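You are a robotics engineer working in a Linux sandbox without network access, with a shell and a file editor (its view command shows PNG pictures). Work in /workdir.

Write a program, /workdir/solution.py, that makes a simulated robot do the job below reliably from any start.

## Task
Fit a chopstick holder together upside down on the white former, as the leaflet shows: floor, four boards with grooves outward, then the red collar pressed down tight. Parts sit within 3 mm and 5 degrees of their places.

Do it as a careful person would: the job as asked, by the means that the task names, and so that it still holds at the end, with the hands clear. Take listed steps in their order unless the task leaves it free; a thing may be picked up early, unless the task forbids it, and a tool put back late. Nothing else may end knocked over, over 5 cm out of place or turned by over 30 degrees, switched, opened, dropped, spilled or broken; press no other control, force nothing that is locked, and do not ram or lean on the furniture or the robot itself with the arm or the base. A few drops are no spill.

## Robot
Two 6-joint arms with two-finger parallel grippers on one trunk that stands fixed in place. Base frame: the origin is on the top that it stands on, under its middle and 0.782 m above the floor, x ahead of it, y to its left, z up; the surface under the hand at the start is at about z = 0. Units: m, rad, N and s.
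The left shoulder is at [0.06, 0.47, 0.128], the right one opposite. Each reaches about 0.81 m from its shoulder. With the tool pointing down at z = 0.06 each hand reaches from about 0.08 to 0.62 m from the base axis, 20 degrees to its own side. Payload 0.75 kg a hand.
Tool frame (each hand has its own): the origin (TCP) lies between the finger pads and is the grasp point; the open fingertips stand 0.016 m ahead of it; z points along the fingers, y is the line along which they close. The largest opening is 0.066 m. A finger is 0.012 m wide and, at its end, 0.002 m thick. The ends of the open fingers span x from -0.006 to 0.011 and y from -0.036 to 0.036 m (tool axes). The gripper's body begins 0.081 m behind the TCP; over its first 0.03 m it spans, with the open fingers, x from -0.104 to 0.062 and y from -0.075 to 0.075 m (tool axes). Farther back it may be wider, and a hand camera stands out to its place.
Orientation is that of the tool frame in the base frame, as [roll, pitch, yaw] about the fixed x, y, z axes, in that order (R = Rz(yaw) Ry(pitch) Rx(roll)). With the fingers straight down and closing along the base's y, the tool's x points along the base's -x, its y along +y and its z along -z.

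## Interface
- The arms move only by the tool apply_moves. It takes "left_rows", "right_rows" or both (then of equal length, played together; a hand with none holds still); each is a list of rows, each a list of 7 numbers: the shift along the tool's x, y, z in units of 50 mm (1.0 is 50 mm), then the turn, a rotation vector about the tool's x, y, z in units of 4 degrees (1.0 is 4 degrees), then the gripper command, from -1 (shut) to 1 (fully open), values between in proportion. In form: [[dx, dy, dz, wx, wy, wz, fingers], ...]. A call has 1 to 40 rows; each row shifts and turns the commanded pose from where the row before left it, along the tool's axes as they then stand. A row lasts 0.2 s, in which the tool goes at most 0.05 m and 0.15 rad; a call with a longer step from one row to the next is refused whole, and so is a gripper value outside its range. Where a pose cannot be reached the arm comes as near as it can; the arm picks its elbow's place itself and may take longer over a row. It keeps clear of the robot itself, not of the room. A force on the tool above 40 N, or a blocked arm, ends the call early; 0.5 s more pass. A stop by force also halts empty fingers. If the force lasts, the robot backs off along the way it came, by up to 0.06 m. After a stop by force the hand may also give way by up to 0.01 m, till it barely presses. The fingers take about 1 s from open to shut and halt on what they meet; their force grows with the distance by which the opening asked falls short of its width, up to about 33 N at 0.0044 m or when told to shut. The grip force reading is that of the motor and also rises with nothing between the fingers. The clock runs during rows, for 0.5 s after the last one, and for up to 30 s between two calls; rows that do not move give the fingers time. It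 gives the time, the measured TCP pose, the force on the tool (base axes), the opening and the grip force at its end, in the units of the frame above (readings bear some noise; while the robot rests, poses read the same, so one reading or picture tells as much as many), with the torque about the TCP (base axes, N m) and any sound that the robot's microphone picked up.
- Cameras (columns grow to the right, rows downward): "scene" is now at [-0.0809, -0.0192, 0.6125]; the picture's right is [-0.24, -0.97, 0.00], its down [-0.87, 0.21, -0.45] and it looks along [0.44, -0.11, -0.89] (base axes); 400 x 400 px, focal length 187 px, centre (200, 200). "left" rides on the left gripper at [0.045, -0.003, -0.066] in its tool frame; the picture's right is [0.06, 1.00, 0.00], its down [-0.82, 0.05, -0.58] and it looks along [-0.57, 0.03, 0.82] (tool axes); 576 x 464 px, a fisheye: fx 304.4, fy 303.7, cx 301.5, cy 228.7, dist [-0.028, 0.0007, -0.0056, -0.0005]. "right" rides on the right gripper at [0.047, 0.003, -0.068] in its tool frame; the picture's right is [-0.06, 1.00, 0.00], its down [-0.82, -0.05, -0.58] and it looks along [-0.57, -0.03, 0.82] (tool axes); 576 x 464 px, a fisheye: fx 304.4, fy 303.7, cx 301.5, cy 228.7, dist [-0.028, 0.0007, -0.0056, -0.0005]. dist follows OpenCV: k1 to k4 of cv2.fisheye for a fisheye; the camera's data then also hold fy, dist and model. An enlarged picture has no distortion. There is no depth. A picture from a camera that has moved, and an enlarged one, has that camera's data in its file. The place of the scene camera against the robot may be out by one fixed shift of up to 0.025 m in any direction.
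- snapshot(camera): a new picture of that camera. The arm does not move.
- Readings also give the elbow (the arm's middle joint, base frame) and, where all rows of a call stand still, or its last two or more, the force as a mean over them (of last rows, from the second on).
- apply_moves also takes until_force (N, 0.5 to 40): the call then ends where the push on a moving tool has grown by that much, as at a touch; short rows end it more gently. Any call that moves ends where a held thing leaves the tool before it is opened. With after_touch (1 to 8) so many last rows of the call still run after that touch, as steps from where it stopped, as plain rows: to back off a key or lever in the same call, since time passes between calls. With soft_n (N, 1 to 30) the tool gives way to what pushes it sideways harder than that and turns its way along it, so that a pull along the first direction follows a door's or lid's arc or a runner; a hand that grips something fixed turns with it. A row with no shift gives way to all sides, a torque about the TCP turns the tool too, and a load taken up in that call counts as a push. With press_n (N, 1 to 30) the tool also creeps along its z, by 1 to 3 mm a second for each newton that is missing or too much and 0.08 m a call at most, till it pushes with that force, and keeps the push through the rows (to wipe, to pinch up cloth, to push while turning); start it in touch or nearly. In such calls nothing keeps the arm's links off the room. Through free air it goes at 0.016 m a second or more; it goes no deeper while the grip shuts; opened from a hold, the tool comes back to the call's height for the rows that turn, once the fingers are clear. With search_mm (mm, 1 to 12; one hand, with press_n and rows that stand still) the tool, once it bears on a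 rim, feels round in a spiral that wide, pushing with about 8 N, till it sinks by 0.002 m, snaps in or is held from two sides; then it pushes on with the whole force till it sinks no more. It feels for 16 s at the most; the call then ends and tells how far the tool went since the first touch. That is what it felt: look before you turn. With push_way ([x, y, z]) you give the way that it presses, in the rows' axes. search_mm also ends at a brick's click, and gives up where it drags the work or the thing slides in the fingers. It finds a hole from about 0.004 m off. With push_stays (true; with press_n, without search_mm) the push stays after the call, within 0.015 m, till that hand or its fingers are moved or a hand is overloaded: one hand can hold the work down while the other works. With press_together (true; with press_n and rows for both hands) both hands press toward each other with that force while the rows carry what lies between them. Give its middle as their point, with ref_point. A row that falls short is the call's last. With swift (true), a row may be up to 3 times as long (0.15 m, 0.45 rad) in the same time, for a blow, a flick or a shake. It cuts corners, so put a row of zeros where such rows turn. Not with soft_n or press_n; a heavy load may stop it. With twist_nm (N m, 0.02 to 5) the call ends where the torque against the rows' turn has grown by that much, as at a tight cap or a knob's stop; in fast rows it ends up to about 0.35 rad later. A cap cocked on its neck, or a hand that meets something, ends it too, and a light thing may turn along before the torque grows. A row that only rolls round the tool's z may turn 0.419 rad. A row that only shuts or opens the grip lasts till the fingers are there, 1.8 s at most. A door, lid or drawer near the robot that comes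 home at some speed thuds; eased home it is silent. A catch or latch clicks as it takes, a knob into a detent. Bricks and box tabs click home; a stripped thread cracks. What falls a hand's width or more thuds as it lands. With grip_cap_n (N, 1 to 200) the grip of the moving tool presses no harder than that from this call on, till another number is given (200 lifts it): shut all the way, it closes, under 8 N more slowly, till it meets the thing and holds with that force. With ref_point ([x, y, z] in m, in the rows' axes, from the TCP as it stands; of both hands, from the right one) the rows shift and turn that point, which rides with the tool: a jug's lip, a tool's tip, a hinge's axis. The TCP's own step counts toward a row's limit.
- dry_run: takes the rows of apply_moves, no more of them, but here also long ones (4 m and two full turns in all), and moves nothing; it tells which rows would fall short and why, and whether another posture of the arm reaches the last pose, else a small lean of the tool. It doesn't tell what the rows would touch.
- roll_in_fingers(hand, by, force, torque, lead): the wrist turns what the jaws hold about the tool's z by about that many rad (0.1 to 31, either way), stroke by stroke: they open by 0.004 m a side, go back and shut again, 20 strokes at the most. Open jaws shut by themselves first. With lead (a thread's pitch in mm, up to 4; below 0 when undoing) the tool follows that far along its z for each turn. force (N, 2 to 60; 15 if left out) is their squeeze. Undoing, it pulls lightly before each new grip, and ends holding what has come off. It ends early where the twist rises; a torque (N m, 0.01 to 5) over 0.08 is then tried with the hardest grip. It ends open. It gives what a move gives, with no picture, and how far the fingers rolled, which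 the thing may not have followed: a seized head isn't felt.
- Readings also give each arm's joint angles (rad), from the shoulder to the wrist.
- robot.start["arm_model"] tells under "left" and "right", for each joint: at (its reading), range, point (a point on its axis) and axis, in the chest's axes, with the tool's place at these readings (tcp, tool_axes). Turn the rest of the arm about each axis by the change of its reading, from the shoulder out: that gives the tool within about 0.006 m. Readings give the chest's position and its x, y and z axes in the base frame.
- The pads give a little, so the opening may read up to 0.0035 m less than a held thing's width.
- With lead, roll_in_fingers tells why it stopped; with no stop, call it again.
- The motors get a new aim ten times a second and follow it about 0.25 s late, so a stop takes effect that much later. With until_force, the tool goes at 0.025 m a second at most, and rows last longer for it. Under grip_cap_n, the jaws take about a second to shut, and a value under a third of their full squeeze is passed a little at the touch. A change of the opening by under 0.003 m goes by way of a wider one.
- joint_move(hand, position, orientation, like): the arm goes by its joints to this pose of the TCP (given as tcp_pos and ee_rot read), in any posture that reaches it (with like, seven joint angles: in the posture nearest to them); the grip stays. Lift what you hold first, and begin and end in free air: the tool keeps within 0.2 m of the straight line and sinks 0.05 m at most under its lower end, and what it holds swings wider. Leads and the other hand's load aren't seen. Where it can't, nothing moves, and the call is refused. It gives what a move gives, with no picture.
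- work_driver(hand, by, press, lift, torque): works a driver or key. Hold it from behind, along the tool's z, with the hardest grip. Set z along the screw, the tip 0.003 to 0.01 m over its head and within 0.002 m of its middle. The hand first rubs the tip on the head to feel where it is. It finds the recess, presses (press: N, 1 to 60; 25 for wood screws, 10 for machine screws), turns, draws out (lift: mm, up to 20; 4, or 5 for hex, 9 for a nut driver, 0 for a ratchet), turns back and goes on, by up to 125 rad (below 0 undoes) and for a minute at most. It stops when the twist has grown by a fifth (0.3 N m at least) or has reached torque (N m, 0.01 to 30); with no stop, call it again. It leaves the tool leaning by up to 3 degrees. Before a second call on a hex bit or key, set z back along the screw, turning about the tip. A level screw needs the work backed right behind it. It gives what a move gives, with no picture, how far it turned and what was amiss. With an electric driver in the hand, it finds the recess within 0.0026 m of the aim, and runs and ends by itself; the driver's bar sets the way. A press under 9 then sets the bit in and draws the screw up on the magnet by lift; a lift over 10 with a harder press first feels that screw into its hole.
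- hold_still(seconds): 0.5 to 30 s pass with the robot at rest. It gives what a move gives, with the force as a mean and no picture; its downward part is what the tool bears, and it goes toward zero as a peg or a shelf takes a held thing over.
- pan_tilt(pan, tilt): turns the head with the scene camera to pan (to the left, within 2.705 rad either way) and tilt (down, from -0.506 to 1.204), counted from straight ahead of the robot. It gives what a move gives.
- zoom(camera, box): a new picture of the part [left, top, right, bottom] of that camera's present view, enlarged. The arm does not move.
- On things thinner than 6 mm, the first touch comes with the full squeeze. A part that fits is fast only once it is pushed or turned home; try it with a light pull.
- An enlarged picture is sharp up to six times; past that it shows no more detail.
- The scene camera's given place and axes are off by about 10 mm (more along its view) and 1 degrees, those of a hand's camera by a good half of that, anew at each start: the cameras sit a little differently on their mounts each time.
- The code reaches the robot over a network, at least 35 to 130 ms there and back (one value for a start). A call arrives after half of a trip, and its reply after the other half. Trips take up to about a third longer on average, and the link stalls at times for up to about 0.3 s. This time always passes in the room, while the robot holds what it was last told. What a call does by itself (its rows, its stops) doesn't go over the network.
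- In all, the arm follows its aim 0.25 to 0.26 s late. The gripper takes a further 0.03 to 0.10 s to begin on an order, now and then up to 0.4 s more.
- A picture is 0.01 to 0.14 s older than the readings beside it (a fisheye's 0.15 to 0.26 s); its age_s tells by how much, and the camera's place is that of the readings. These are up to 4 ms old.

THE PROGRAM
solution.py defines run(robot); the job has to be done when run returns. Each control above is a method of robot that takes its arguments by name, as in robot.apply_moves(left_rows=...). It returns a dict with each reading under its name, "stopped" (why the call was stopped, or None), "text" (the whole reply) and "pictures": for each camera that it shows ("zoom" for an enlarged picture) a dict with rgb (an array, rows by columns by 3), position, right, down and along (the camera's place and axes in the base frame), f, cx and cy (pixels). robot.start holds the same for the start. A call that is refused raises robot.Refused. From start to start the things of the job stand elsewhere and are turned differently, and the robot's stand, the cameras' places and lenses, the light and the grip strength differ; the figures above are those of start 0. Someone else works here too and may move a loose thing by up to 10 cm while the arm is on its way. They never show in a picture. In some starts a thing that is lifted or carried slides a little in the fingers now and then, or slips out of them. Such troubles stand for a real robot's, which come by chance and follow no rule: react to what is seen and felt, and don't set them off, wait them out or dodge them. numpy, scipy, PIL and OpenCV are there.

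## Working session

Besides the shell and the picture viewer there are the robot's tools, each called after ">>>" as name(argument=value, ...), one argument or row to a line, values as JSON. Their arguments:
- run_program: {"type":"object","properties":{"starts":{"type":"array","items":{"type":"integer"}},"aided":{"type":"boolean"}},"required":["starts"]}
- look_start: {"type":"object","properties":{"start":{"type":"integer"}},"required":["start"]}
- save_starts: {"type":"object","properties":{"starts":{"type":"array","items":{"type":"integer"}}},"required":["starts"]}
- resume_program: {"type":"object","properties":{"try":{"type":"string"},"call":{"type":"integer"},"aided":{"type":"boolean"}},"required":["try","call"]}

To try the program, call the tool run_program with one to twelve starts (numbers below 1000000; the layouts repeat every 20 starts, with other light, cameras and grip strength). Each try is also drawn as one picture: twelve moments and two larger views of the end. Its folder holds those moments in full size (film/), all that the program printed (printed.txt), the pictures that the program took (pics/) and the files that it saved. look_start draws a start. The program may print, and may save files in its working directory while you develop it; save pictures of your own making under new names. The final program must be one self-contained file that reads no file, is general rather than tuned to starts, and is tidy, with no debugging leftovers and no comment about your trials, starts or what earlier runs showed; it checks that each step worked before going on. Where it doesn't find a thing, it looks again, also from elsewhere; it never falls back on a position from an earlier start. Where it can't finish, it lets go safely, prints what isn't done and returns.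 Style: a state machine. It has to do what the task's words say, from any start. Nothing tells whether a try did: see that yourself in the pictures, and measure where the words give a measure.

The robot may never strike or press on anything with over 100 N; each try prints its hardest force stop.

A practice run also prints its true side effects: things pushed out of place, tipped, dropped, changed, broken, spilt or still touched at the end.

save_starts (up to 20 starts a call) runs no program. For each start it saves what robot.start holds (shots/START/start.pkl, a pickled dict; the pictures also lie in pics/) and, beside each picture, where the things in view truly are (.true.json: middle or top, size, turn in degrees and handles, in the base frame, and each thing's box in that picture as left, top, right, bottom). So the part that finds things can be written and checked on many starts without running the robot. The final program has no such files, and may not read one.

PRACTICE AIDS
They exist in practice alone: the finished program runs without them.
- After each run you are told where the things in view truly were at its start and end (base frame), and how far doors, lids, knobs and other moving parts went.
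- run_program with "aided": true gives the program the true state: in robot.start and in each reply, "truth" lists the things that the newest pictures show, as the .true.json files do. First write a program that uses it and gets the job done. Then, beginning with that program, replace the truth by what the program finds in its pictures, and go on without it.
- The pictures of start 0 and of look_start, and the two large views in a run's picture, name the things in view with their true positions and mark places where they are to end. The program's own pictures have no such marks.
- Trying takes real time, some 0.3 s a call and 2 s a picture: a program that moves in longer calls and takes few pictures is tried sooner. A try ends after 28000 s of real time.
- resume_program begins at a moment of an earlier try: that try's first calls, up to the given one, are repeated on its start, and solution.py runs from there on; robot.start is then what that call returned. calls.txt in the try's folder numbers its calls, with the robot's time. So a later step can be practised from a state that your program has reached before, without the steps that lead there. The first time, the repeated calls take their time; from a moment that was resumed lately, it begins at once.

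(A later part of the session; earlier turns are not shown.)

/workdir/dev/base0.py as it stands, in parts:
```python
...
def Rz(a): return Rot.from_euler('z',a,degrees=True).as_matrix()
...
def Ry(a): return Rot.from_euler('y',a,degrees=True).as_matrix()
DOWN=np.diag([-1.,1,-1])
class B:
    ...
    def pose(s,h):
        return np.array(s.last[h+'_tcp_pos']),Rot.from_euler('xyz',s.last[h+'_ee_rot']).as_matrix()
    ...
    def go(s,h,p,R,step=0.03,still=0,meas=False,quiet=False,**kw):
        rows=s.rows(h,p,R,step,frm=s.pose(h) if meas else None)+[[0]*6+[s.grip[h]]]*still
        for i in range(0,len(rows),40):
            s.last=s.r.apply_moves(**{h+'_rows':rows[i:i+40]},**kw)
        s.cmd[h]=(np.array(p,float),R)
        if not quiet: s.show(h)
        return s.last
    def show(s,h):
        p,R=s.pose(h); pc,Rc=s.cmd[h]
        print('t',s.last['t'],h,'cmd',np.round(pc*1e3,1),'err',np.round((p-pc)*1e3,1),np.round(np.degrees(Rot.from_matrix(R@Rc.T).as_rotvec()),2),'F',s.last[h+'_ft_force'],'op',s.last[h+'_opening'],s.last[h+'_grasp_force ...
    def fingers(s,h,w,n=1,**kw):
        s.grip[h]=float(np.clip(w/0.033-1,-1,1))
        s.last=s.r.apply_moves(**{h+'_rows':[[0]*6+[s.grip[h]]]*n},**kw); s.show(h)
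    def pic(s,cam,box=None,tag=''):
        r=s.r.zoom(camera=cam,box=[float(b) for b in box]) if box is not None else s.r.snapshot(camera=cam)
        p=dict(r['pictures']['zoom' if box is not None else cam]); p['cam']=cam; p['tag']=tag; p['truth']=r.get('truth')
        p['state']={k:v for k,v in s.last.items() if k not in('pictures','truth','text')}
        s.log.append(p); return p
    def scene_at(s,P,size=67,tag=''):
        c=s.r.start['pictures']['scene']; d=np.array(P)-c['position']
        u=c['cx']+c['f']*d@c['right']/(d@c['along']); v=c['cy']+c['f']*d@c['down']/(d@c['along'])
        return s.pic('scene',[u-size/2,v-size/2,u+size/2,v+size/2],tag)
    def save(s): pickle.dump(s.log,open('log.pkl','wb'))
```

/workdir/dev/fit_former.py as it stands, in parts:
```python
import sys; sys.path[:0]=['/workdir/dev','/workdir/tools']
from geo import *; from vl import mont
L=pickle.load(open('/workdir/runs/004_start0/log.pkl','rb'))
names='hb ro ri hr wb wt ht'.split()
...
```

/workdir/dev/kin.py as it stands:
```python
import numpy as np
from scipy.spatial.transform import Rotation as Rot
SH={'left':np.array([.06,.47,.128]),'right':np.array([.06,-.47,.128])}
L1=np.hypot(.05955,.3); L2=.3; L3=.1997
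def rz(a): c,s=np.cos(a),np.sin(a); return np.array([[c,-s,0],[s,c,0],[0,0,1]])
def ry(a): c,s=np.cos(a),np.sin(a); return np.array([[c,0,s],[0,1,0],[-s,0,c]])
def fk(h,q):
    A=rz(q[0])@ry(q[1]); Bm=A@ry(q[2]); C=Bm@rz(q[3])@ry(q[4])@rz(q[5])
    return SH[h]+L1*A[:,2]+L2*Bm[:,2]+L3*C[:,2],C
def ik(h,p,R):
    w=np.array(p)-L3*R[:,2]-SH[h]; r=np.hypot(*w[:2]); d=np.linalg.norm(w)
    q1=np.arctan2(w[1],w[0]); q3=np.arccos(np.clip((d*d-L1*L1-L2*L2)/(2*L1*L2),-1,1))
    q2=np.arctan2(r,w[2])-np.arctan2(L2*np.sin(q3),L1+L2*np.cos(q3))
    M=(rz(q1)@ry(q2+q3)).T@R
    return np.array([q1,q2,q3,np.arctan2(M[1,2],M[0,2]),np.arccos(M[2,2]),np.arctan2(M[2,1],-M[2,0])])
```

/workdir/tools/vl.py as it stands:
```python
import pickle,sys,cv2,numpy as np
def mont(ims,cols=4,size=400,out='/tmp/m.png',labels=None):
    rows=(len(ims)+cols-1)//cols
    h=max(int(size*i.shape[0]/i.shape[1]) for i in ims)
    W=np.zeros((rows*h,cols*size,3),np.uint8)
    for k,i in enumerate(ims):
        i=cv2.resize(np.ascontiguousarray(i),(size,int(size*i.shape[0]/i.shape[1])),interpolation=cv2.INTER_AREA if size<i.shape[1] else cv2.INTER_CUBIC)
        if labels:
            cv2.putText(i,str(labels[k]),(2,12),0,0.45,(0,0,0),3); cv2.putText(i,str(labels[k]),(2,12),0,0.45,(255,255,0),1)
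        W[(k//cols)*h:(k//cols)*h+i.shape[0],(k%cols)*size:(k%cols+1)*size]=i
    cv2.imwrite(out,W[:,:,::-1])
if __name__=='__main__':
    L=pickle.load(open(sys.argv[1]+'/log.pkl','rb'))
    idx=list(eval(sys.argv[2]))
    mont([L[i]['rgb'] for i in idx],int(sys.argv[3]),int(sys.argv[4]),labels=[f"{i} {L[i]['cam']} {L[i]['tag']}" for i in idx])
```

View /tmp/m.png

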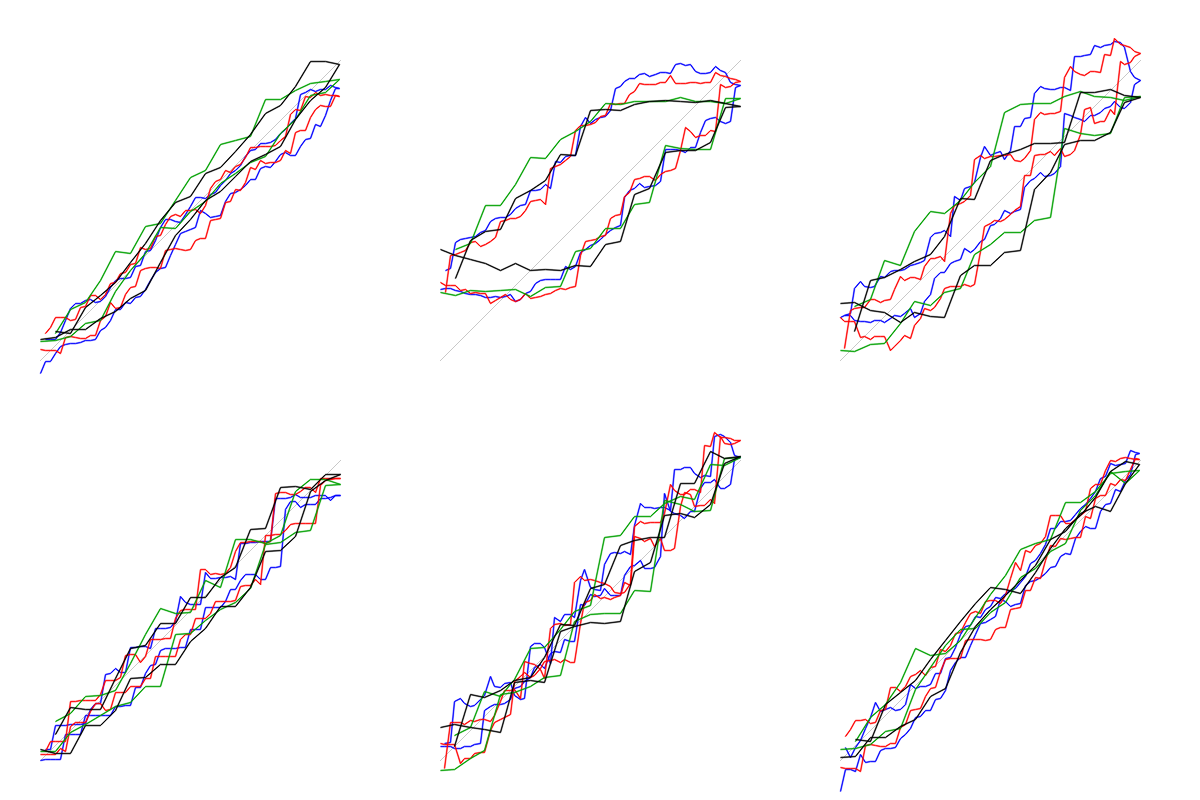

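```bash
cd /workdir
cat dev/base0.py dev/kin.py > solution.py; cat >> solution.py <<'E'
def run(robot):
    b=B(robot)
    b.go('right',[0.3,-0.42,0.28],DOWN,quiet=True); b.go('left',[0.3,0.36,0.3],DOWN,quiet=True)
    for t in robot.start['truth']:
        if any(w in t['name'] for w in ('side','floor','collar','former')): b.scene_at(t['centre'],67,t['name'])
    def look(h,P,tag,half=110):
        c=b.r.start['pictures'][h]; p0,R0=np.array(robot.start[h+'_tcp_pos']),Rot.from_euler('xyz',robot.start[h+'_ee_rot']).as_matrix()
        p,R=b.pose(h); d=np.c_[c['right'],c['down'],c['along']].T@(R0@(R.T@(np.array(P)-p))+p0-c['position'])
        th=np.arctan2(np.hypot(*d[:2]),d[2]); u=d[:2]/np.hypot(*d[:2])*th*304+[301,229]
        b.pic(h,[u[0]-half,max(0,u[1]-half),u[0]+half,max(0,u[1]-half)+2*half],tag)
    for h,P,tag,z in (('left',[.251,.103,.07],'narrow',.17),('left',[.331,.108,.07],'wide',.17),('right',[.282,.01,.028],'floor',.17),('right',[.262,-.324,.018],'collar',.13),('right',[.369,-.331,.07],'narrowR',.17)):
        for yaw,tilt,back in ((0,0,.01),(40,15,.06),(-40,15,.06)):
            R=Rz(yaw)@Ry(-tilt)@DOWN
            b.go(h,np.array([P[0],P[1],z])+Rz(yaw)@[-back,0,0],R,quiet=True,still=1); look(h,P,tag,60 if tag=='floor' else 130)
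        if tag=='wide': b.go('left',[0.3,0.36,0.3],DOWN,quiet=True)
        if tag=='floor': b.go('right',[0.26,-.32,0.2],DOWN,quiet=True)
        if tag=='collar': b.go('right',[0.26,-.32,0.2],DOWN,quiet=True)
    b.go('right',[0.3,-0.03,0.25],DOWN,quiet=True)
    b.go('left',[0.3,0.13,0.24],Rz(-90)@Ry(-45)@DOWN,quiet=True,still=1)
    look('left',[0.3,-0.03,0.27],'fing',90)
    b.go('right',[0.3,-0.03,0.25],Rz(-90)@DOWN,quiet=True,still=1)
    look('left',[0.3,-0.03,0.27],'fing',90)
    b.fingers('right',0,6)
    look('left',[0.3,-0.03,0.27],'fing',90)
    b.go('left',[0.3,0.36,0.3],DOWN,quiet=True)
    b.go('right',[0.12,-0.1,0.12],Rz(90)@DOWN,quiet=True)
    for w in (0,.02,.045,.066):
        b.fingers('right',w,6); b.pic('right',[120,110,460,450],f'w{w}')
    b.save()
E
```

```text
(no output)
```

>>> run_program(
  starts=[0],
  aided=true,
)

```text
start 0: the program ran to its end; ended at 83 s after 59 calls; force stops 0; side effects: none; picture: runs/007_start0/film.png
truly, at the start (base frame, m): narrow side board middle [0.251, 0.103, 0.068], turned -87.0 degrees; narrow side board middle [0.369, -0.331, 0.068], turned -94.0 degrees; wide side board middle [0.411, 0.112, 0.068], turned -87.0 degrees; wide side board middle [0.331, 0.108, 0.068], turned -87.0 degrees; floor piece middle [0.282, 0.01, 0.028], turned -87.0 degrees; clamping collar middle [0.262, -0.324, 0.018], turned 4.0 degrees; gluing former middle [0.325, -0.15, 0.06], turned -90.0 degrees; parts board middle [0.329, 0.062, 0.014], turned -87.0 degrees; rough wooden holder middle [0.285, 0.27, 0.032], turned -160.0 degrees; rough wooden holder middle [0.37, 0.29, 0.032], turned -162.0 degrees; rough wooden holder middle [0.455, 0.315, 0.032], turned -157.0 degrees; holder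 leaflet middle [0.614, -0.074, 0.133], turned -87.0 degrees; rough wooden holder middle [0.58, 0.25, 0.059], turned -62.0 degrees; parts board middle [0.283, -0.361, 0.014], turned -94.0 degrees; rough wooden holder middle [0.35, 0.44, 0.032], turned -110.0 degrees; rough wooden holder middle [0.525, -0.381, 0.059], turned -82.0 degrees
truly, at the end (base frame, m): narrow side board middle [0.251, 0.103, 0.068], turned -87.0 degrees; narrow side board middle [0.369, -0.331, 0.068], turned -94.0 degrees; wide side board middle [0.411, 0.112, 0.068], turned -87.0 degrees; wide side board middle [0.331, 0.108, 0.068], turned -87.0 degrees; floor piece middle [0.282, 0.01, 0.028], turned -87.0 degrees; clamping collar middle [0.262, -0.324, 0.018], turned 4.0 degrees; gluing former middle [0.325, -0.15, 0.06], turned -90.0 degrees; rough wooden holder middle [0.35, 0.44, 0.032], turned -110.0 degrees; rough wooden holder middle [0.285, 0.27, 0.032], turned -160.0 degrees; rough wooden holder middle [0.37, 0.29, 0.032], turned -162.0 degrees; parts board middle [0.329, 0.062, 0.014], turned -87.0 degrees; parts board middle [0.283, -0.361, 0.014], turned -94.0 degrees; rough wooden holder middle [0.455, 0.315, 0.032], turned -157.0 degrees; hand brush middle [0.32, 0.63, 0.039], turned -82.0 degrees; rough wooden holder middle [0.58, 0.25, 0.059], turned -62.0 degrees
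truly, parts that move: sanding pad turns from 0 (shut) to 360 (open) degrees: -0 at the start, -0 to -0 on the way, -0 at the end
t 65.1 right cmd [300. -30. 250.] err [ 8.4  1.8 -4.2] [-0.53  0.29  6.37] F [0.5, -0.4, 0.2] op 0.0 23.6 
t 76.5 right cmd [ 120. -100.  120.] err [ 17.8 -19.1  -3.1] [-0.57 -0.12  6.  ] F [1.5, 3.8, 0.1] op 0.0 23.3 
t 78.6 right cmd [ 120. -100.  120.] err [ 17.6 -19.2  -3. ] [-0.62 -0.13  6.18] F [1.0, 4.0, -0.1] op 0.0199 0.1 
t 80.8 right cmd [ 120. -100.  120.] err [ 17.5 -19.5  -3. ] [-0.62 -0.13  6.18] F [1.2, 4.0, 0.2] op 0.0451 0.1 
t 82.9 right cmd [ 120. -100.  120.] err [ 17.4 -19.6  -2.9] [-0.62 -0.13  6.18] F [0.2, 1.9, -0.8] op 0.0661 0.2
```

```bash
cd /workdir; python3 tools/vl.py runs/007_start0 "[7,8,9,10,11,13,14,16,17,19,22,23,24,25,28]" 5 380
```

```text
(no output)
```

View /tmp/m.png

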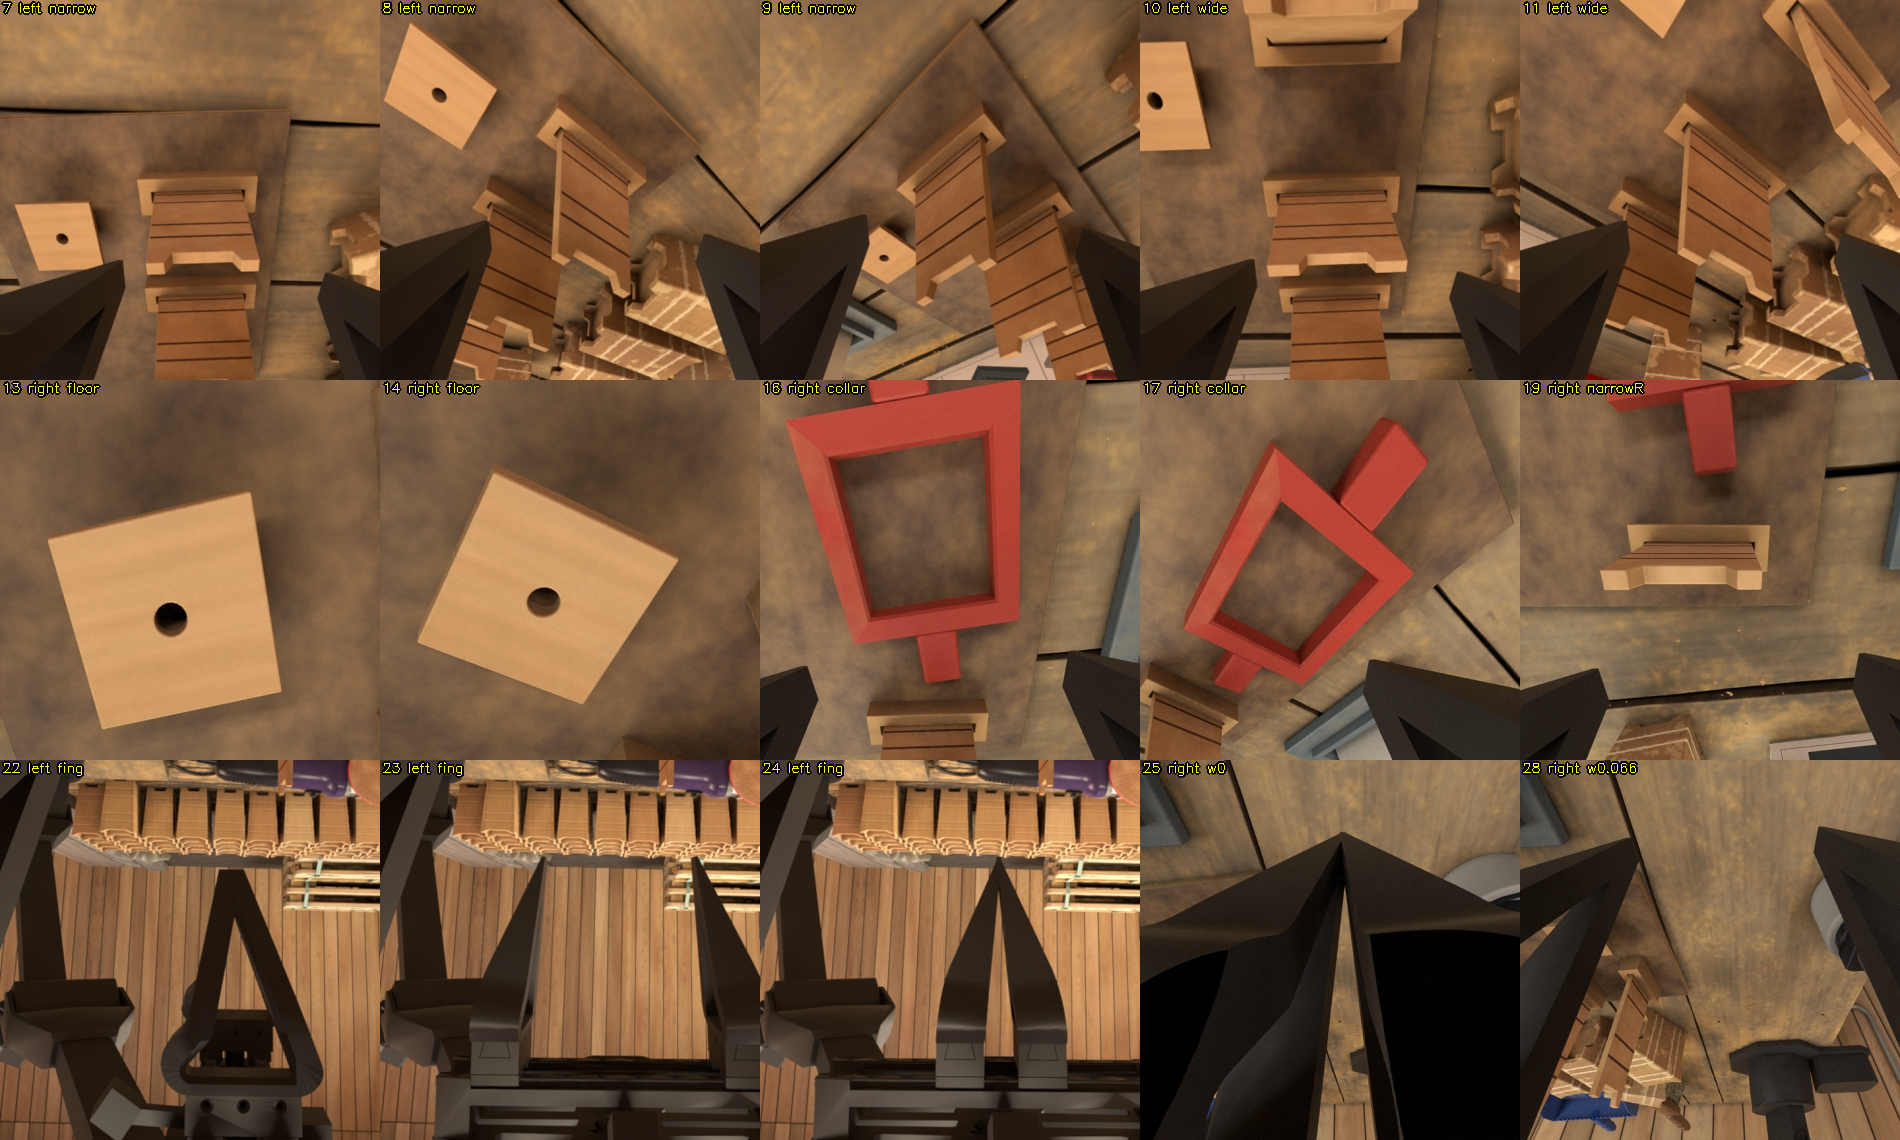

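```bash
mkdir -p /workdir/src; cd /workdir; cat > src/10_math.py <<'E'
import cv2
import numpy as np
from scipy.spatial import ConvexHull
from scipy.spatial.transform import Rotation

MM = 1e-3
DEG = np.pi / 180
HANDS = ("left", "right")
inv = np.linalg.inv
norm = np.linalg.norm


# ---------------------------------------------------------------- poses (4 x 4 matrices)

def pose(rotation=None, position=(0, 0, 0)):
    T = np.eye(4)
    if rotation is not None:
        T[:3, :3] = rotation
    T[:3, 3] = position
    return T


def shift(x=0.0, y=0.0, z=0.0):
    return pose(position=(x, y, z))


def turn(axis, angle):
    i, j = {"x": (1, 2), "y": (2, 0), "z": (0, 1)}[axis]
    T = np.eye(4)
    T[i, i] = T[j, j] = np.cos(angle)
    T[j, i] = np.sin(angle)
    T[i, j] = -T[j, i]
    return T


def from_twist(v):
    return pose(cv2.Rodrigues(np.array(v[3:], float))[0], v[:3])


def to_twist(T):
    return np.r_[T[:3, 3], Rotation.from_matrix(T[:3, :3]).as_rotvec()]


def apply(T, points):
    return np.asarray(points) @ T[:3, :3].T + T[:3, 3]


def yaw_of(T):
    return np.arctan2(T[1, 0] - T[0, 1], T[0, 0] + T[1, 1])


def tilt_of(T):
    return np.arccos(np.clip(T[2, 2], -1, 1))


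def wrap(angle, period=2 * np.pi):
    return (angle + period / 2) % period - period / 2


def blend(A, B, s):
    """The pose a share s of the straight way from A to B."""
    return A @ from_twist(s * to_twist(inv(A) @ B))


def spread(mm, degrees):
    """Standard deviations of a pose along and about its own axes."""
    return np.r_[np.ones(3) * mm * MM, np.ones(3) * degrees * DEG]
E
cat > src/30_vision.py <<'E'


# ---------------------------------------------------------------- fitting edge models to pictures

def half_spaces(corners):
    return np.unique(np.round(ConvexHull(corners).equations, 8), axis=0)


class Shape:
    """A thing's edges and dark lines as sample points, and its volume as convex pieces."""

    def __init__(self, edges, lines=(), pieces=(), spacing=2 * MM):
        points, ways, dark, owner = [], [], [], []
        for k, (a, b) in enumerate(np.array(list(edges) + list(lines), float)):
            count = max(1, round(norm(b - a) / spacing))
            for s in (np.arange(count) + 0.5) / count:
                points.append(a + s * (b - a))
                ways.append((b - a) / count)
                dark.append(k >= len(edges))
                owner.append(k)
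        self.points, self.ways = np.array(points), np.array(ways)
        self.dark, self.owner = np.array(dark), np.array(owner)
        self.pieces = [np.array(p, float) for p in pieces]
        self.planes = [half_spaces(p) for p in self.pieces]
        self.middle = (self.points.min(0) + self.points.max(0)) / 2

    def hides(self, points, eye, margin=-0.2 * MM):
        """Which of the points (in this shape's frame) the shape covers, seen from the eye."""
        hidden = np.zeros(len(points), bool)
        for planes in self.planes:
            a = points @ planes[:, :3].T + planes[:, 3] - margin
            b = planes[:, :3] @ eye + planes[:, 3] - margin
            t = a / np.where(a == b, 1e-12, a - b)
            enter = np.where((a > 0) & (b <= 0), t, 0).max(1)
            leave = np.where((a <= 0) & (b > 0), t, 1).min(1)
            hidden |= ~((a > 0) & (b > 0)).any(1) & (enter < leave)
        return hidden


class Fit:
    """Where a shape was found: its pose, the share of its edges that match, and the pose's weight."""

    def __init__(self, view, in_camera, support, information):
        self.view, self.in_camera = view, in_camera
        self.support, self.information = support, information

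    @property
    def pose(self):
        return self.view.pose @ self.in_camera


class View:
    """A pinhole picture with the camera's pose."""

    BINS = 8

    def __init__(self, picture, camera_pose):
        self.rgb = np.asarray(picture["rgb"], np.uint8)
        self.f = picture["f"]
        self.centre = np.array([picture["cx"], picture["cy"]]) - 0.5
        self.pose = camera_pose
        self.size = np.array(self.rgb.shape[1::-1])
        self.masked = np.zeros(self.rgb.shape[:2], np.uint8)
        self.smooth = cv2.GaussianBlur(self.rgb.astype(np.float32), (0, 0), 1.0)
        self._edges = None
        self._maps = {}

    def pixels(self, in_camera):
        return in_camera[..., :2] / np.maximum(in_camera[..., 2:], 1e-3) * self.f + self.centre

    def project(self, points):
        return self.pixels(apply(inv(self.pose), points))

    def on_level(self, pixels, z):
        """The points at height z that the pixels show."""
        pixels = np.atleast_2d(pixels)
        rays = np.c_[(pixels - self.centre) / self.f, np.ones(len(pixels))] @ self.pose[:3, :3].T
        return self.pose[:3, 3] + rays * (z - self.pose[2, 3]) / np.minimum(rays[:, 2:], -1e-3)

    def mask(self, corners, margin=5):
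        """Leave out the part of the picture that a convex body covers."""
        hull = cv2.convexHull(np.clip(self.project(corners), -3e4, 3e4).astype(np.int32))
        cv2.fillConvexPoly(self.masked, hull, 1)
        cv2.polylines(self.masked, [hull], True, 1, 2 * margin)

    def free(self, pixels):
        inside = ((pixels > 4) & (pixels < self.size - 5)).all(-1)
        u = np.clip(pixels, 0, self.size - 1).astype(int)
        return inside & (self.masked[u[..., 1], u[..., 0]] == 0)

    def edge_maps(self, reach):
        """For each edge direction, how strong an edge lies within reach of a pixel (half size)."""
        if self._edges is None:
            tone = np.log(self.smooth + 30)
            gx, gy = cv2.Sobel(tone, -1, 1, 0), cv2.Sobel(tone, -1, 0, 1)
            xx, yy, xy = (cv2.GaussianBlur(cv2.transform(a, np.ones((1, 3))), (0, 0), 1.0)[::2, ::2]
                          for a in (gx * gx, gy * gy, gx * gy))
            power = np.hypot(xx - yy, 2 * xy)
            angle = 0.5 * np.arctan2(2 * xy, xx - yy)
            strength = power / (0.7 * cv2.dilate(power, np.ones((3, 3))) + 0.3 * power
                                + max(8 * np.median(power), 0.01))
            self._edges = []
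            for k in range(self.BINS):
                off = np.abs(wrap(angle - k * np.pi / self.BINS, np.pi))
                layer = (strength * np.clip((26 * DEG - off) / (12 * DEG), 0, 1)).astype(np.float32)
                layer[self.masked[::2, ::2] > 0] = 0.2
                layer[[0, -1]] = layer[:, [0, -1]] = 0.2
                self._edges.append(layer)
        if reach not in self._maps:
            width = 2 * int(reach / 4) + 1
            self._maps[reach] = np.array([
                cv2.GaussianBlur(cv2.dilate(layer, np.ones((width, width))), (0, 0), reach / 4)
                for layer in self._edges])
        return self._maps[reach]

    def normals(self, T, points, ways):
        u = self.pixels(apply(T, points))
        along = self.pixels(apply(T, points + ways)) - u
        length = np.maximum(norm(along, axis=1), 1e-6)
        return u, np.c_[-along[:, 1], along[:, 0]] / length[:, None], length

    def jacobian(self, T, points, normals):
        """How far each point moves across its edge, in pixels, for a twist of the shape."""
        c = apply(T, points)
        g = np.c_[normals, -(normals * c[:, :2]).sum(1) / c[:, 2]] * self.f / c[:, 2:] @ T[:3, :3]
        return np.c_[g, np.cross(points, g)]

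    def visible(self, shape, T, others, most):
        """Indices of about evenly spaced sample points that the camera can see."""
        eye = inv(T)[:3, 3]
        u, _, length = self.normals(T, shape.points, shape.ways)
        index = np.flatnonzero(self.free(u))
        index = index[~shape.hides(shape.points[index], eye)]
        for other, other_pose in others:
            M = inv(other_pose) @ self.pose @ T
            index = index[~other.hides(apply(M, shape.points[index]), apply(M, eye), 0.0)]
        run = np.cumsum(length[index])
        if len(index) == 0:
            return index
        marks = np.linspace(0, run[-1], int(min(most, run[-1] / 4)) + 2)[1:-1]
        return index[np.unique(np.searchsorted(run, marks))]

    def search(self, shape, T, sigma, pivot, others):
        """Random search, coarse to fine, for the poses whose edges lie best on the picture's."""
        index = self.visible(shape, T, others, 130)
        if len(index) < 12:
            return []
        rng = np.random.default_rng(0)
        T = T @ shift(*pivot)
        points, ways = shape.points[index] - pivot, shape.ways[index]
        J = self.jacobian(T, points, self.normals(T, points, ways)[1]) * sigma
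        gain, axes = np.linalg.eigh(J.T @ J / len(J))
        gain = np.maximum(gain, 0)
        both = np.r_[points, points + ways].T.astype(np.float32)

        def score(x, reach):
            R = T[:3, :3] @ Rotation.from_rotvec(x[:, 3:] * sigma[3:]).as_matrix()
            c = (R.reshape(-1, 3).astype(np.float32) @ both).reshape(len(x), 3, -1)
            c += apply(T, x[:, :3] * sigma[:3])[:, :, None].astype(np.float32)
            p = c[:, :2] * (np.float32(self.f / 2) / np.maximum(c[:, 2:], np.float32(1e-3)))
            u, along = p[..., :len(points)], p[..., len(points):] - p[..., :len(points)]
            k = np.rint(np.arctan2(along[:, 0], -along[:, 1]) * (self.BINS / np.pi)).astype(np.int32)
            maps = self.edge_maps(reach)
            col = np.clip(u[:, 0] + np.float32(self.centre[0] / 2 + 0.5), 0, maps.shape[2] - 1)
            row = np.clip(u[:, 1] + np.float32(self.centre[1] / 2 + 0.5), 0, maps.shape[1] - 1)
            hits = maps[k % self.BINS, row.astype(np.int32), col.astype(np.int32)]
            return hits.mean(1) - 0.003 * (x ** 2).sum(1)

        reaches = [r for r in (24, 16, 10) if r < 0.6 * np.sqrt(gain.sum())] + [6, 6, 4, 3, 2]
        count = int(np.clip(40 * np.prod(np.sqrt(1 + 6 * gain / reaches[0] ** 2)), 600, 8000))
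        x = rng.normal(size=(count, 6))
        x[0] = 0
        merit = score(x, reaches[0])
        for reach, keep in zip(reaches, np.geomspace(60, 6, len(reaches)).astype(int)):
            x = x[np.argsort(-merit)[:keep]]
            for size in (0.3, 0.15):
                steps = rng.normal(size=(keep, 24, 6)) / np.sqrt(4 + gain / (size * reach) ** 2) @ axes.T
                steps[:, 0] = 0
                tried = x[:, None] + steps
                merits = score(tried.reshape(-1, 6), reach).reshape(keep, -1)
                x, merit = tried[np.arange(keep), merits.argmax(1)], merits.max(1)
        return [T @ from_twist(v * sigma) @ shift(*-pivot) for v in x[np.argsort(-merit)[:3]]]

    def edge_offsets(self, u, normals, dark, reach):
        """The distance from each pixel, across its edge, to the likeliest edge, and its contrast."""
        k = np.arange(-reach - 4, reach + 5, dtype=np.float32)
        along = np.c_[normals[:, 1], -normals[:, 0]]
        profile = 0
        for side in (-3, -1.5, 0, 1.5, 3):
            grid = ((u + side * along)[:, None] + normals[:, None] * k[:, None]).astype(np.float32)
            profile = profile + cv2.remap(self.smooth, grid, None, cv2.INTER_LINEAR,
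                                          borderMode=cv2.BORDER_REPLICATE) / 5
        grey = profile.mean(2)
        step = norm(profile[:, 4:-2] - profile[:, 2:-4], axis=2)
        dip = np.maximum((grey[:, 6:] + grey[:, :-6]) / 2 - grey[:, 3:-3], 0)
        g = np.where(dark[:, None], 1.5 * dip, step)
        a, b, c = g[:, :-2], g[:, 1:-1], g[:, 2:]
        contrast = b / (grey[:, 4:-4] + 30)
        liking = contrast / (contrast + 0.06) * np.exp(-0.5 * (k[4:-4] / reach / 0.7) ** 2)
        liking = liking * ((b >= a) & (b >= c))
        best = np.arange(len(u)), liking.argmax(1)
        a, b, c = a[best], b[best], c[best]
        offsets = k[4:-4][best[1]] + np.clip((a - c) / np.minimum(2 * (a - 2 * b + c), -1e-6), -1, 1)
        return offsets, contrast[best] * (liking[best] > 0)

    def refine(self, shape, T, expected, sigma, pivot, others):
        """Robust least squares on sub-pixel edges."""
        to_pivot = np.eye(6)
        to_pivot[:3, 3:] = np.cross(pivot, np.eye(3))
        prior = to_pivot / sigma[:, None]
        for reach, scale in ((5, 2.0), (4, 1.4), (3, 1.0), (3, 0.8), (3, 0.8)):
            index = self.visible(shape, T, others, 400)
            if len(index) < 12:
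                return Fit(self, T, 0.0, np.zeros((6, 6)))
            points = shape.points[index]
            u, normals, _ = self.normals(T, points, shape.ways[index])
            offsets, contrast = self.edge_offsets(u, normals, shape.dark[index], reach)
            trust = np.clip(contrast / 0.025 - 0.4, 0, 1)
            J = self.jacobian(T, points, normals)
            away = to_twist(shift(*-pivot) @ inv(expected) @ T @ shift(*pivot)) / sigma
            step = np.zeros(6)
            for _ in range(4):
                weight = trust / (1 + ((offsets - J @ step) / scale) ** 2) ** 2
                information = J.T @ (J * weight[:, None]) / 2
                step = np.linalg.solve(information + prior.T @ prior,
                                       J.T @ (weight * offsets) / 2 - prior.T @ away)
            T = T @ from_twist(step)
        support = np.mean(trust * np.exp(-0.5 * (offsets - J @ step) ** 2))
        return Fit(self, T, support, information)

    def find(self, shape, expected, sigma, others=(), pivot=None):
        """Fit the shape near its expected pose; others are (shape, pose) that may cover it."""
        pivot = shape.middle if pivot is None else np.array(pivot, float)
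        expected = inv(self.pose) @ expected
        starts = self.search(shape, expected, sigma, pivot, others) + [expected]
        return max((self.refine(shape, T, expected, sigma, pivot, others) for T in starts),
                   key=lambda fit: fit.support)
E
cat > dev/lib.py <<'E'
import sys,glob,pickle,time,json
sys.path[:0]=['/workdir/tools']
from vl import mont
for _f in sorted(glob.glob('/workdir/src/[0-9]*.py')): exec(compile(open(_f).read(),_f,'exec'))
np.set_printoptions(suppress=True,linewidth=200,precision=2)
def sh(T):
    v=to_twist(T); return ' '.join('%7.2f'%a for a in np.r_[v[:3]*1e3,np.degrees(v[3:])])
def camT(p):
    R=np.c_[p['right'],p['down'],p['along']]; u,_,v=np.linalg.svd(R); return pose(u@v,p['position'])
def toolT(st,h): return pose(Rotation.from_euler('xyz',st[h+'_ee_rot']).as_matrix(),st[h+'_tcp_pos'])
def draw(view,shape,Tc,others=(),im=None,s=2,col=(0,255,0),most=200):
    if im is None: im=cv2.resize(view.rgb,None,fx=s,fy=s,interpolation=cv2.INTER_CUBIC)
    u=view.pixels(apply(Tc,shape.points[view.visible(shape,Tc,others,most)]))
    for q in u: cv2.circle(im,tuple(int(x) for x in np.round(((q+.5)*s-.5)*8)),8*s,col,-1,cv2.LINE_AA,3)
    return im
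def fit_geometry(build,g,views,Ts,fixed=(),reaches=(8,6,5,4,3,3,2),extra=None):
    """build(**g mm) -> (edges, lines, pieces)"""
    names=[k for k in g if k not in fixed]; g=dict(g)
    for r in reaches:
        S=Shape(*build(**g)); E=np.array(list(build(**g)[0])+list(build(**g)[1]),float)
        s=norm(S.points-E[S.owner,0],axis=1)/norm(E[S.owner,1]-E[S.owner,0],axis=1)
        dP=[]
        for k in names:
            b=build(**{**g,k:g[k]+1e-3}); d=(np.array(list(b[0])+list(b[1]),float)-E)/1e-3
            dP.append(d[S.owner,0]*(1-s[:,None])+d[S.owner,1]*s[:,None])
        dP=np.array(dP); A=[];y=[];w=[]
        for i,(v,T) in enumerate(zip(views,Ts)):
            idx=v.visible(S,T,(),500); u,n,_=v.normals(T,S.points[idx],S.ways[idx]); o,c=v.edge_offsets(u,n,S.dark[idx],r)
            J=v.jacobian(T,S.points[idx],n); a=np.zeros((len(idx),len(names)+6*len(views)))
            a[:,:len(names)]=np.einsum('kij,ij->ik',dP[:,idx],J[:,:3]); a[:,len(names)+6*i:len(names)+6*i+6]=J*[1e-3,1e-3,1e-3,.02,.02,.02]
            A.append(a);y.append(o);w.append(np.clip(c/.025-.4,0,1))
        A=np.vstack(A);y=np.concatenate(y);w=np.concatenate(w); x=np.zeros(A.shape[1])
        for _ in range(10):
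            W=w/(1+((y-A@x)/(r/3))**2); x=np.linalg.solve(A.T@(A*W[:,None])+np.eye(len(x))*.3,A.T@(W*y))
        for k,d in zip(names,x): g[k]+=d
        Ts=[T@from_twist(x[len(names)+6*i:len(names)+6*i+6]*[1e-3,1e-3,1e-3,.02,.02,.02]) for i,T in enumerate(Ts)]
    print({k:round(float(v),2) for k,v in g.items()},'med',np.median(abs(y-A@x)[w>.5]).round(2))
    return g,Ts
E
cat > dev/fit_parts.py <<'E'
from lib import *
def sq(h,z,hy=None):
    hy=h if hy is None else hy
    return np.array([[h,hy,z],[-h,hy,z],[-h,-hy,z],[h,-hy,z]])*MM
def loop(P): return [(P[i],P[(i+1)%len(P)]) for i in range(len(P))]
def former(b,hb,ro,ri,hr,wb,wt,ht):
    E=loop(sq(b,hb))+loop(sq(b,0))+loop(sq(ro,hr))+loop(sq(ri,hr))+loop(sq(wt,ht))+list(zip(sq(wb,hb),sq(wt,ht)))+loop(sq(ro,hb))
    S=[np.r_[sq(wb,hb),sq(wt,ht)],np.r_[sq(b,0),sq(b,hb)]]+[apply(turn('z',k*np.pi/2),np.array([[x,y,z] for x in(ri,ro) for y in(-ro,ro) for z in(0,hr)])*MM) for k in range(4)]
    return E,[],S
def board(wb,wt,t,a,b,d,g1,g2,g3,g4,H=118):
    o=np.array([[wb,18],[wt,H],[a,H],[b,H-d],[-b,H-d],[-a,H],[-wt,H],[-wb,18]]); o[[0,-1],0]=np.array([1,-1])*(wb+(wt-wb)*18/H)
    f=lambda x,o:np.c_[np.full(len(o),x),o]*MM
    E=loop(f(t/2,o))[:-1]+loop(f(-t/2,o))[:-1]+list(zip(f(t/2,o),f(-t/2,o)))[1:-1]
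    Ls=[tuple(f(t/2,np.array([[wt,g],[-wt,g]]))) for g in (g1,g2,g3,g4)]
    we=wb+(wt-wb)*(H-d)/H
    P=[[[wb,0],[we,H-d],[-we,H-d],[-wb,0]],[[we,H-d],[wt,H],[a,H],[b,H-d],[wt,50]],[[-we,H-d],[-wt,H],[-a,H],[-b,H-d],[-wt,50]]]
    return E,Ls,[np.r_[f(t/2,np.array(p)),f(-t/2,np.array(p))] for p in P]
def collar(o,i,ib,h,hl,hw,ht,hb):
    E=loop(sq(o,h))+loop(sq(i,h))+loop(sq(o,0))+loop(sq(ib,0))+list(zip(sq(o,0),sq(o,h)))
    S=[apply(turn('z',k*np.pi/2),np.array([[x,y,z] for x,z in((i,h),(o,h),(ib,0),(o,0)) for y in(-o,o)])*MM) for k in range(4)]
    for s in (1,-1):
        f=lambda z:np.array([[s*o,hw,z],[s*hl,hw,z],[s*hl,-hw,z],[s*o,-hw,z]])*MM
        E+=loop(f(ht))[:3]+loop(f(hb))[:3]; S.append(np.r_[f(ht),f(hb)])
    return E,[],S
def floor(w,t,r):
    a=np.arange(16)*np.pi/8
    return loop(sq(w,t))+loop(sq(w,0))+loop(np.c_[r*np.cos(a)/np.cos(np.pi/16),r*np.sin(a)/np.cos(np.pi/16),a*0+t]*MM),[],[np.r_[sq(w,t),sq(w,0)]]
A=pickle.load(open('/workdir/runs/004_start0/log.pkl','rb')); Bq=pickle.load(open('/workdir/runs/007_start0/log.pkl','rb'))
ims=[]
def do(build,g,fixed,items,show):
    S=Shape(*build(**g)); vs=[View(p,camT(p)) for p,_ in items]; t=time.time()
    fs=[v.find(S,T,spread(10,np.array([3,3,5]))) for v,(_,T) in zip(vs,items)]
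    print(np.array([f.support for f in fs]),(time.time()-t)/len(fs))
    g,Ts=fit_geometry(build,g,vs,[f.in_camera for f in fs],fixed)
    S=Shape(*build(**g)); fs=[v.find(S,T,spread(10,np.array([3,3,5]))) for v,(_,T) in zip(vs,items)]
    print(np.array([f.support for f in fs]))
    g,Ts=fit_geometry(build,g,vs,[f.in_camera for f in fs],fixed); S=Shape(*build(**g))
    for i in show: ims.append(draw(vs[i],S,Ts[i]))
P=lambda x,y,z,a:shift(x,y,z)@turn('z',a*DEG)
if __name__=='__main__':
    do(former,dict(b=65,hb=10,ro=46.3,ri=39.3,hr=21,wb=29.9,wt=24.6,ht=111),['b'],[(p,P(.325,-.15,0,0)) for p in A[::2]+[A[3],A[7],Bq[6]]],[1,-1])
    do(board,dict(wb=29.5,wt=23.5,t=6,a=15,b=11,d=9,g1=22,g2=38,g3=76,g4=92),['wb'],[(Bq[i],P(.251,.103,.009,183)) for i in (0,7,8,9)]+[(Bq[i],P(.369,-.331,.009,176)) for i in (1,19,20,21)],[2,4])
    do(board,dict(wb=35,wt=29.5,t=6,a=18,b=14,d=9,g1=22,g2=38,g3=76,g4=92),['wb'],[(Bq[i],P(.331,.108,.009,183)) for i in (3,10,11,12)],[2])
    do(collar,dict(o=44.5,i=32.5,ib=33.5,h=18,hl=74.5,hw=11,ht=16,hb=2),['o'],[(Bq[i],P(.262,-.324,.009,4)) for i in (5,16,17,18)],[0,2])
    do(floor,dict(w=24,t=5,r=4),['w'],[(Bq[i],P(.282,.01,.025,3)) for i in (4,13,14,15)],[2])
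    mont(ims,4,480)
E
cd dev; time python3 fit_parts.py
```

```text
[0.87 0.85 0.9  0.91 0.89 0.82 0.92 0.91 0.88 0.84 0.91 0.87 0.85 0.88 0.87] 0.17149429321289061
{'b': 65.0, 'hb': 10.89, 'ro': 46.53, 'ri': 39.39, 'hr': 21.79, 'wb': 29.89, 'wt': 24.6, 'ht': 112.44} med 0.17
[0.88 0.88 0.9  0.93 0.88 0.8  0.93 0.92 0.9  0.88 0.91 0.9  0.87 0.89 0.9 ]
{'b': 65.0, 'hb': 10.89, 'ro': 46.53, 'ri': 39.39, 'hr': 21.79, 'wb': 29.89, 'wt': 24.6, 'ht': 112.44} med 0.17
[0.86 0.77 0.8  0.79 0.88 0.68 0.73 0.79] 0.10000205039978027
{'wb': 29.5, 'wt': 23.48, 't': 5.3, 'a': 16.13, 'b': 13.18, 'd': 9.04, 'g1': 21.88, 'g2': 38.3, 'g3': 75.03, 'g4': 91.33} med 0.09
[0.95 0.95 0.96 0.95 0.97 0.86 0.94 0.94]
{'wb': 29.5, 'wt': 23.45, 't': 5.29, 'a': 16.11, 'b': 13.17, 'd': 9.03, 'g1': 21.98, 'g2': 38.38, 'g3': 75.07, 'g4': 91.35} med 0.08
[0.87 0.77 0.8  0.79] 0.10948413610458374
{'wb': 35.0, 'wt': 29.03, 't': 5.31, 'a': 16.06, 'b': 13.19, 'd': 9.05, 'g1': 22.68, 'g2': 38.88, 'g3': 75.35, 'g4': 91.53} med 0.06
[0.96 0.96 0.96 0.96]
{'wb': 35.0, 'wt': 28.99, 't': 5.3, 'a': 16.04, 'b': 13.17, 'd': 9.05, 'g1': 22.69, 'g2': 38.89, 'g3': 75.36, 'g4': 91.54} med 0.06
[0.82 0.64 0.74 0.75] 0.12550753355026245
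{'o': 44.5, 'i': 32.34, 'ib': 33.97, 'h': 19.0, 'hl': 74.47, 'hw': 10.7, 'ht': 18.5, 'hb': 1.94} med 0.39
[0.85 0.72 0.8  0.81]
{'o': 44.5, 'i': 32.24, 'ib': 32.55, 'h': 16.78, 'hl': 74.2, 'hw': 10.68, 'ht': 16.11, 'hb': 0.05} med 0.28
[0.97 0.94 0.95 0.98] 0.1174202561378479
{'w': 24.0, 't': 4.85, 'r': 4.07} med 0.09
[0.96 0.94 0.98 0.99]
{'w': 24.0, 't': 4.85, 'r': 4.07} med 0.09
real	0m11.908s
user	0m22.308s
sys	0m0.498s
```

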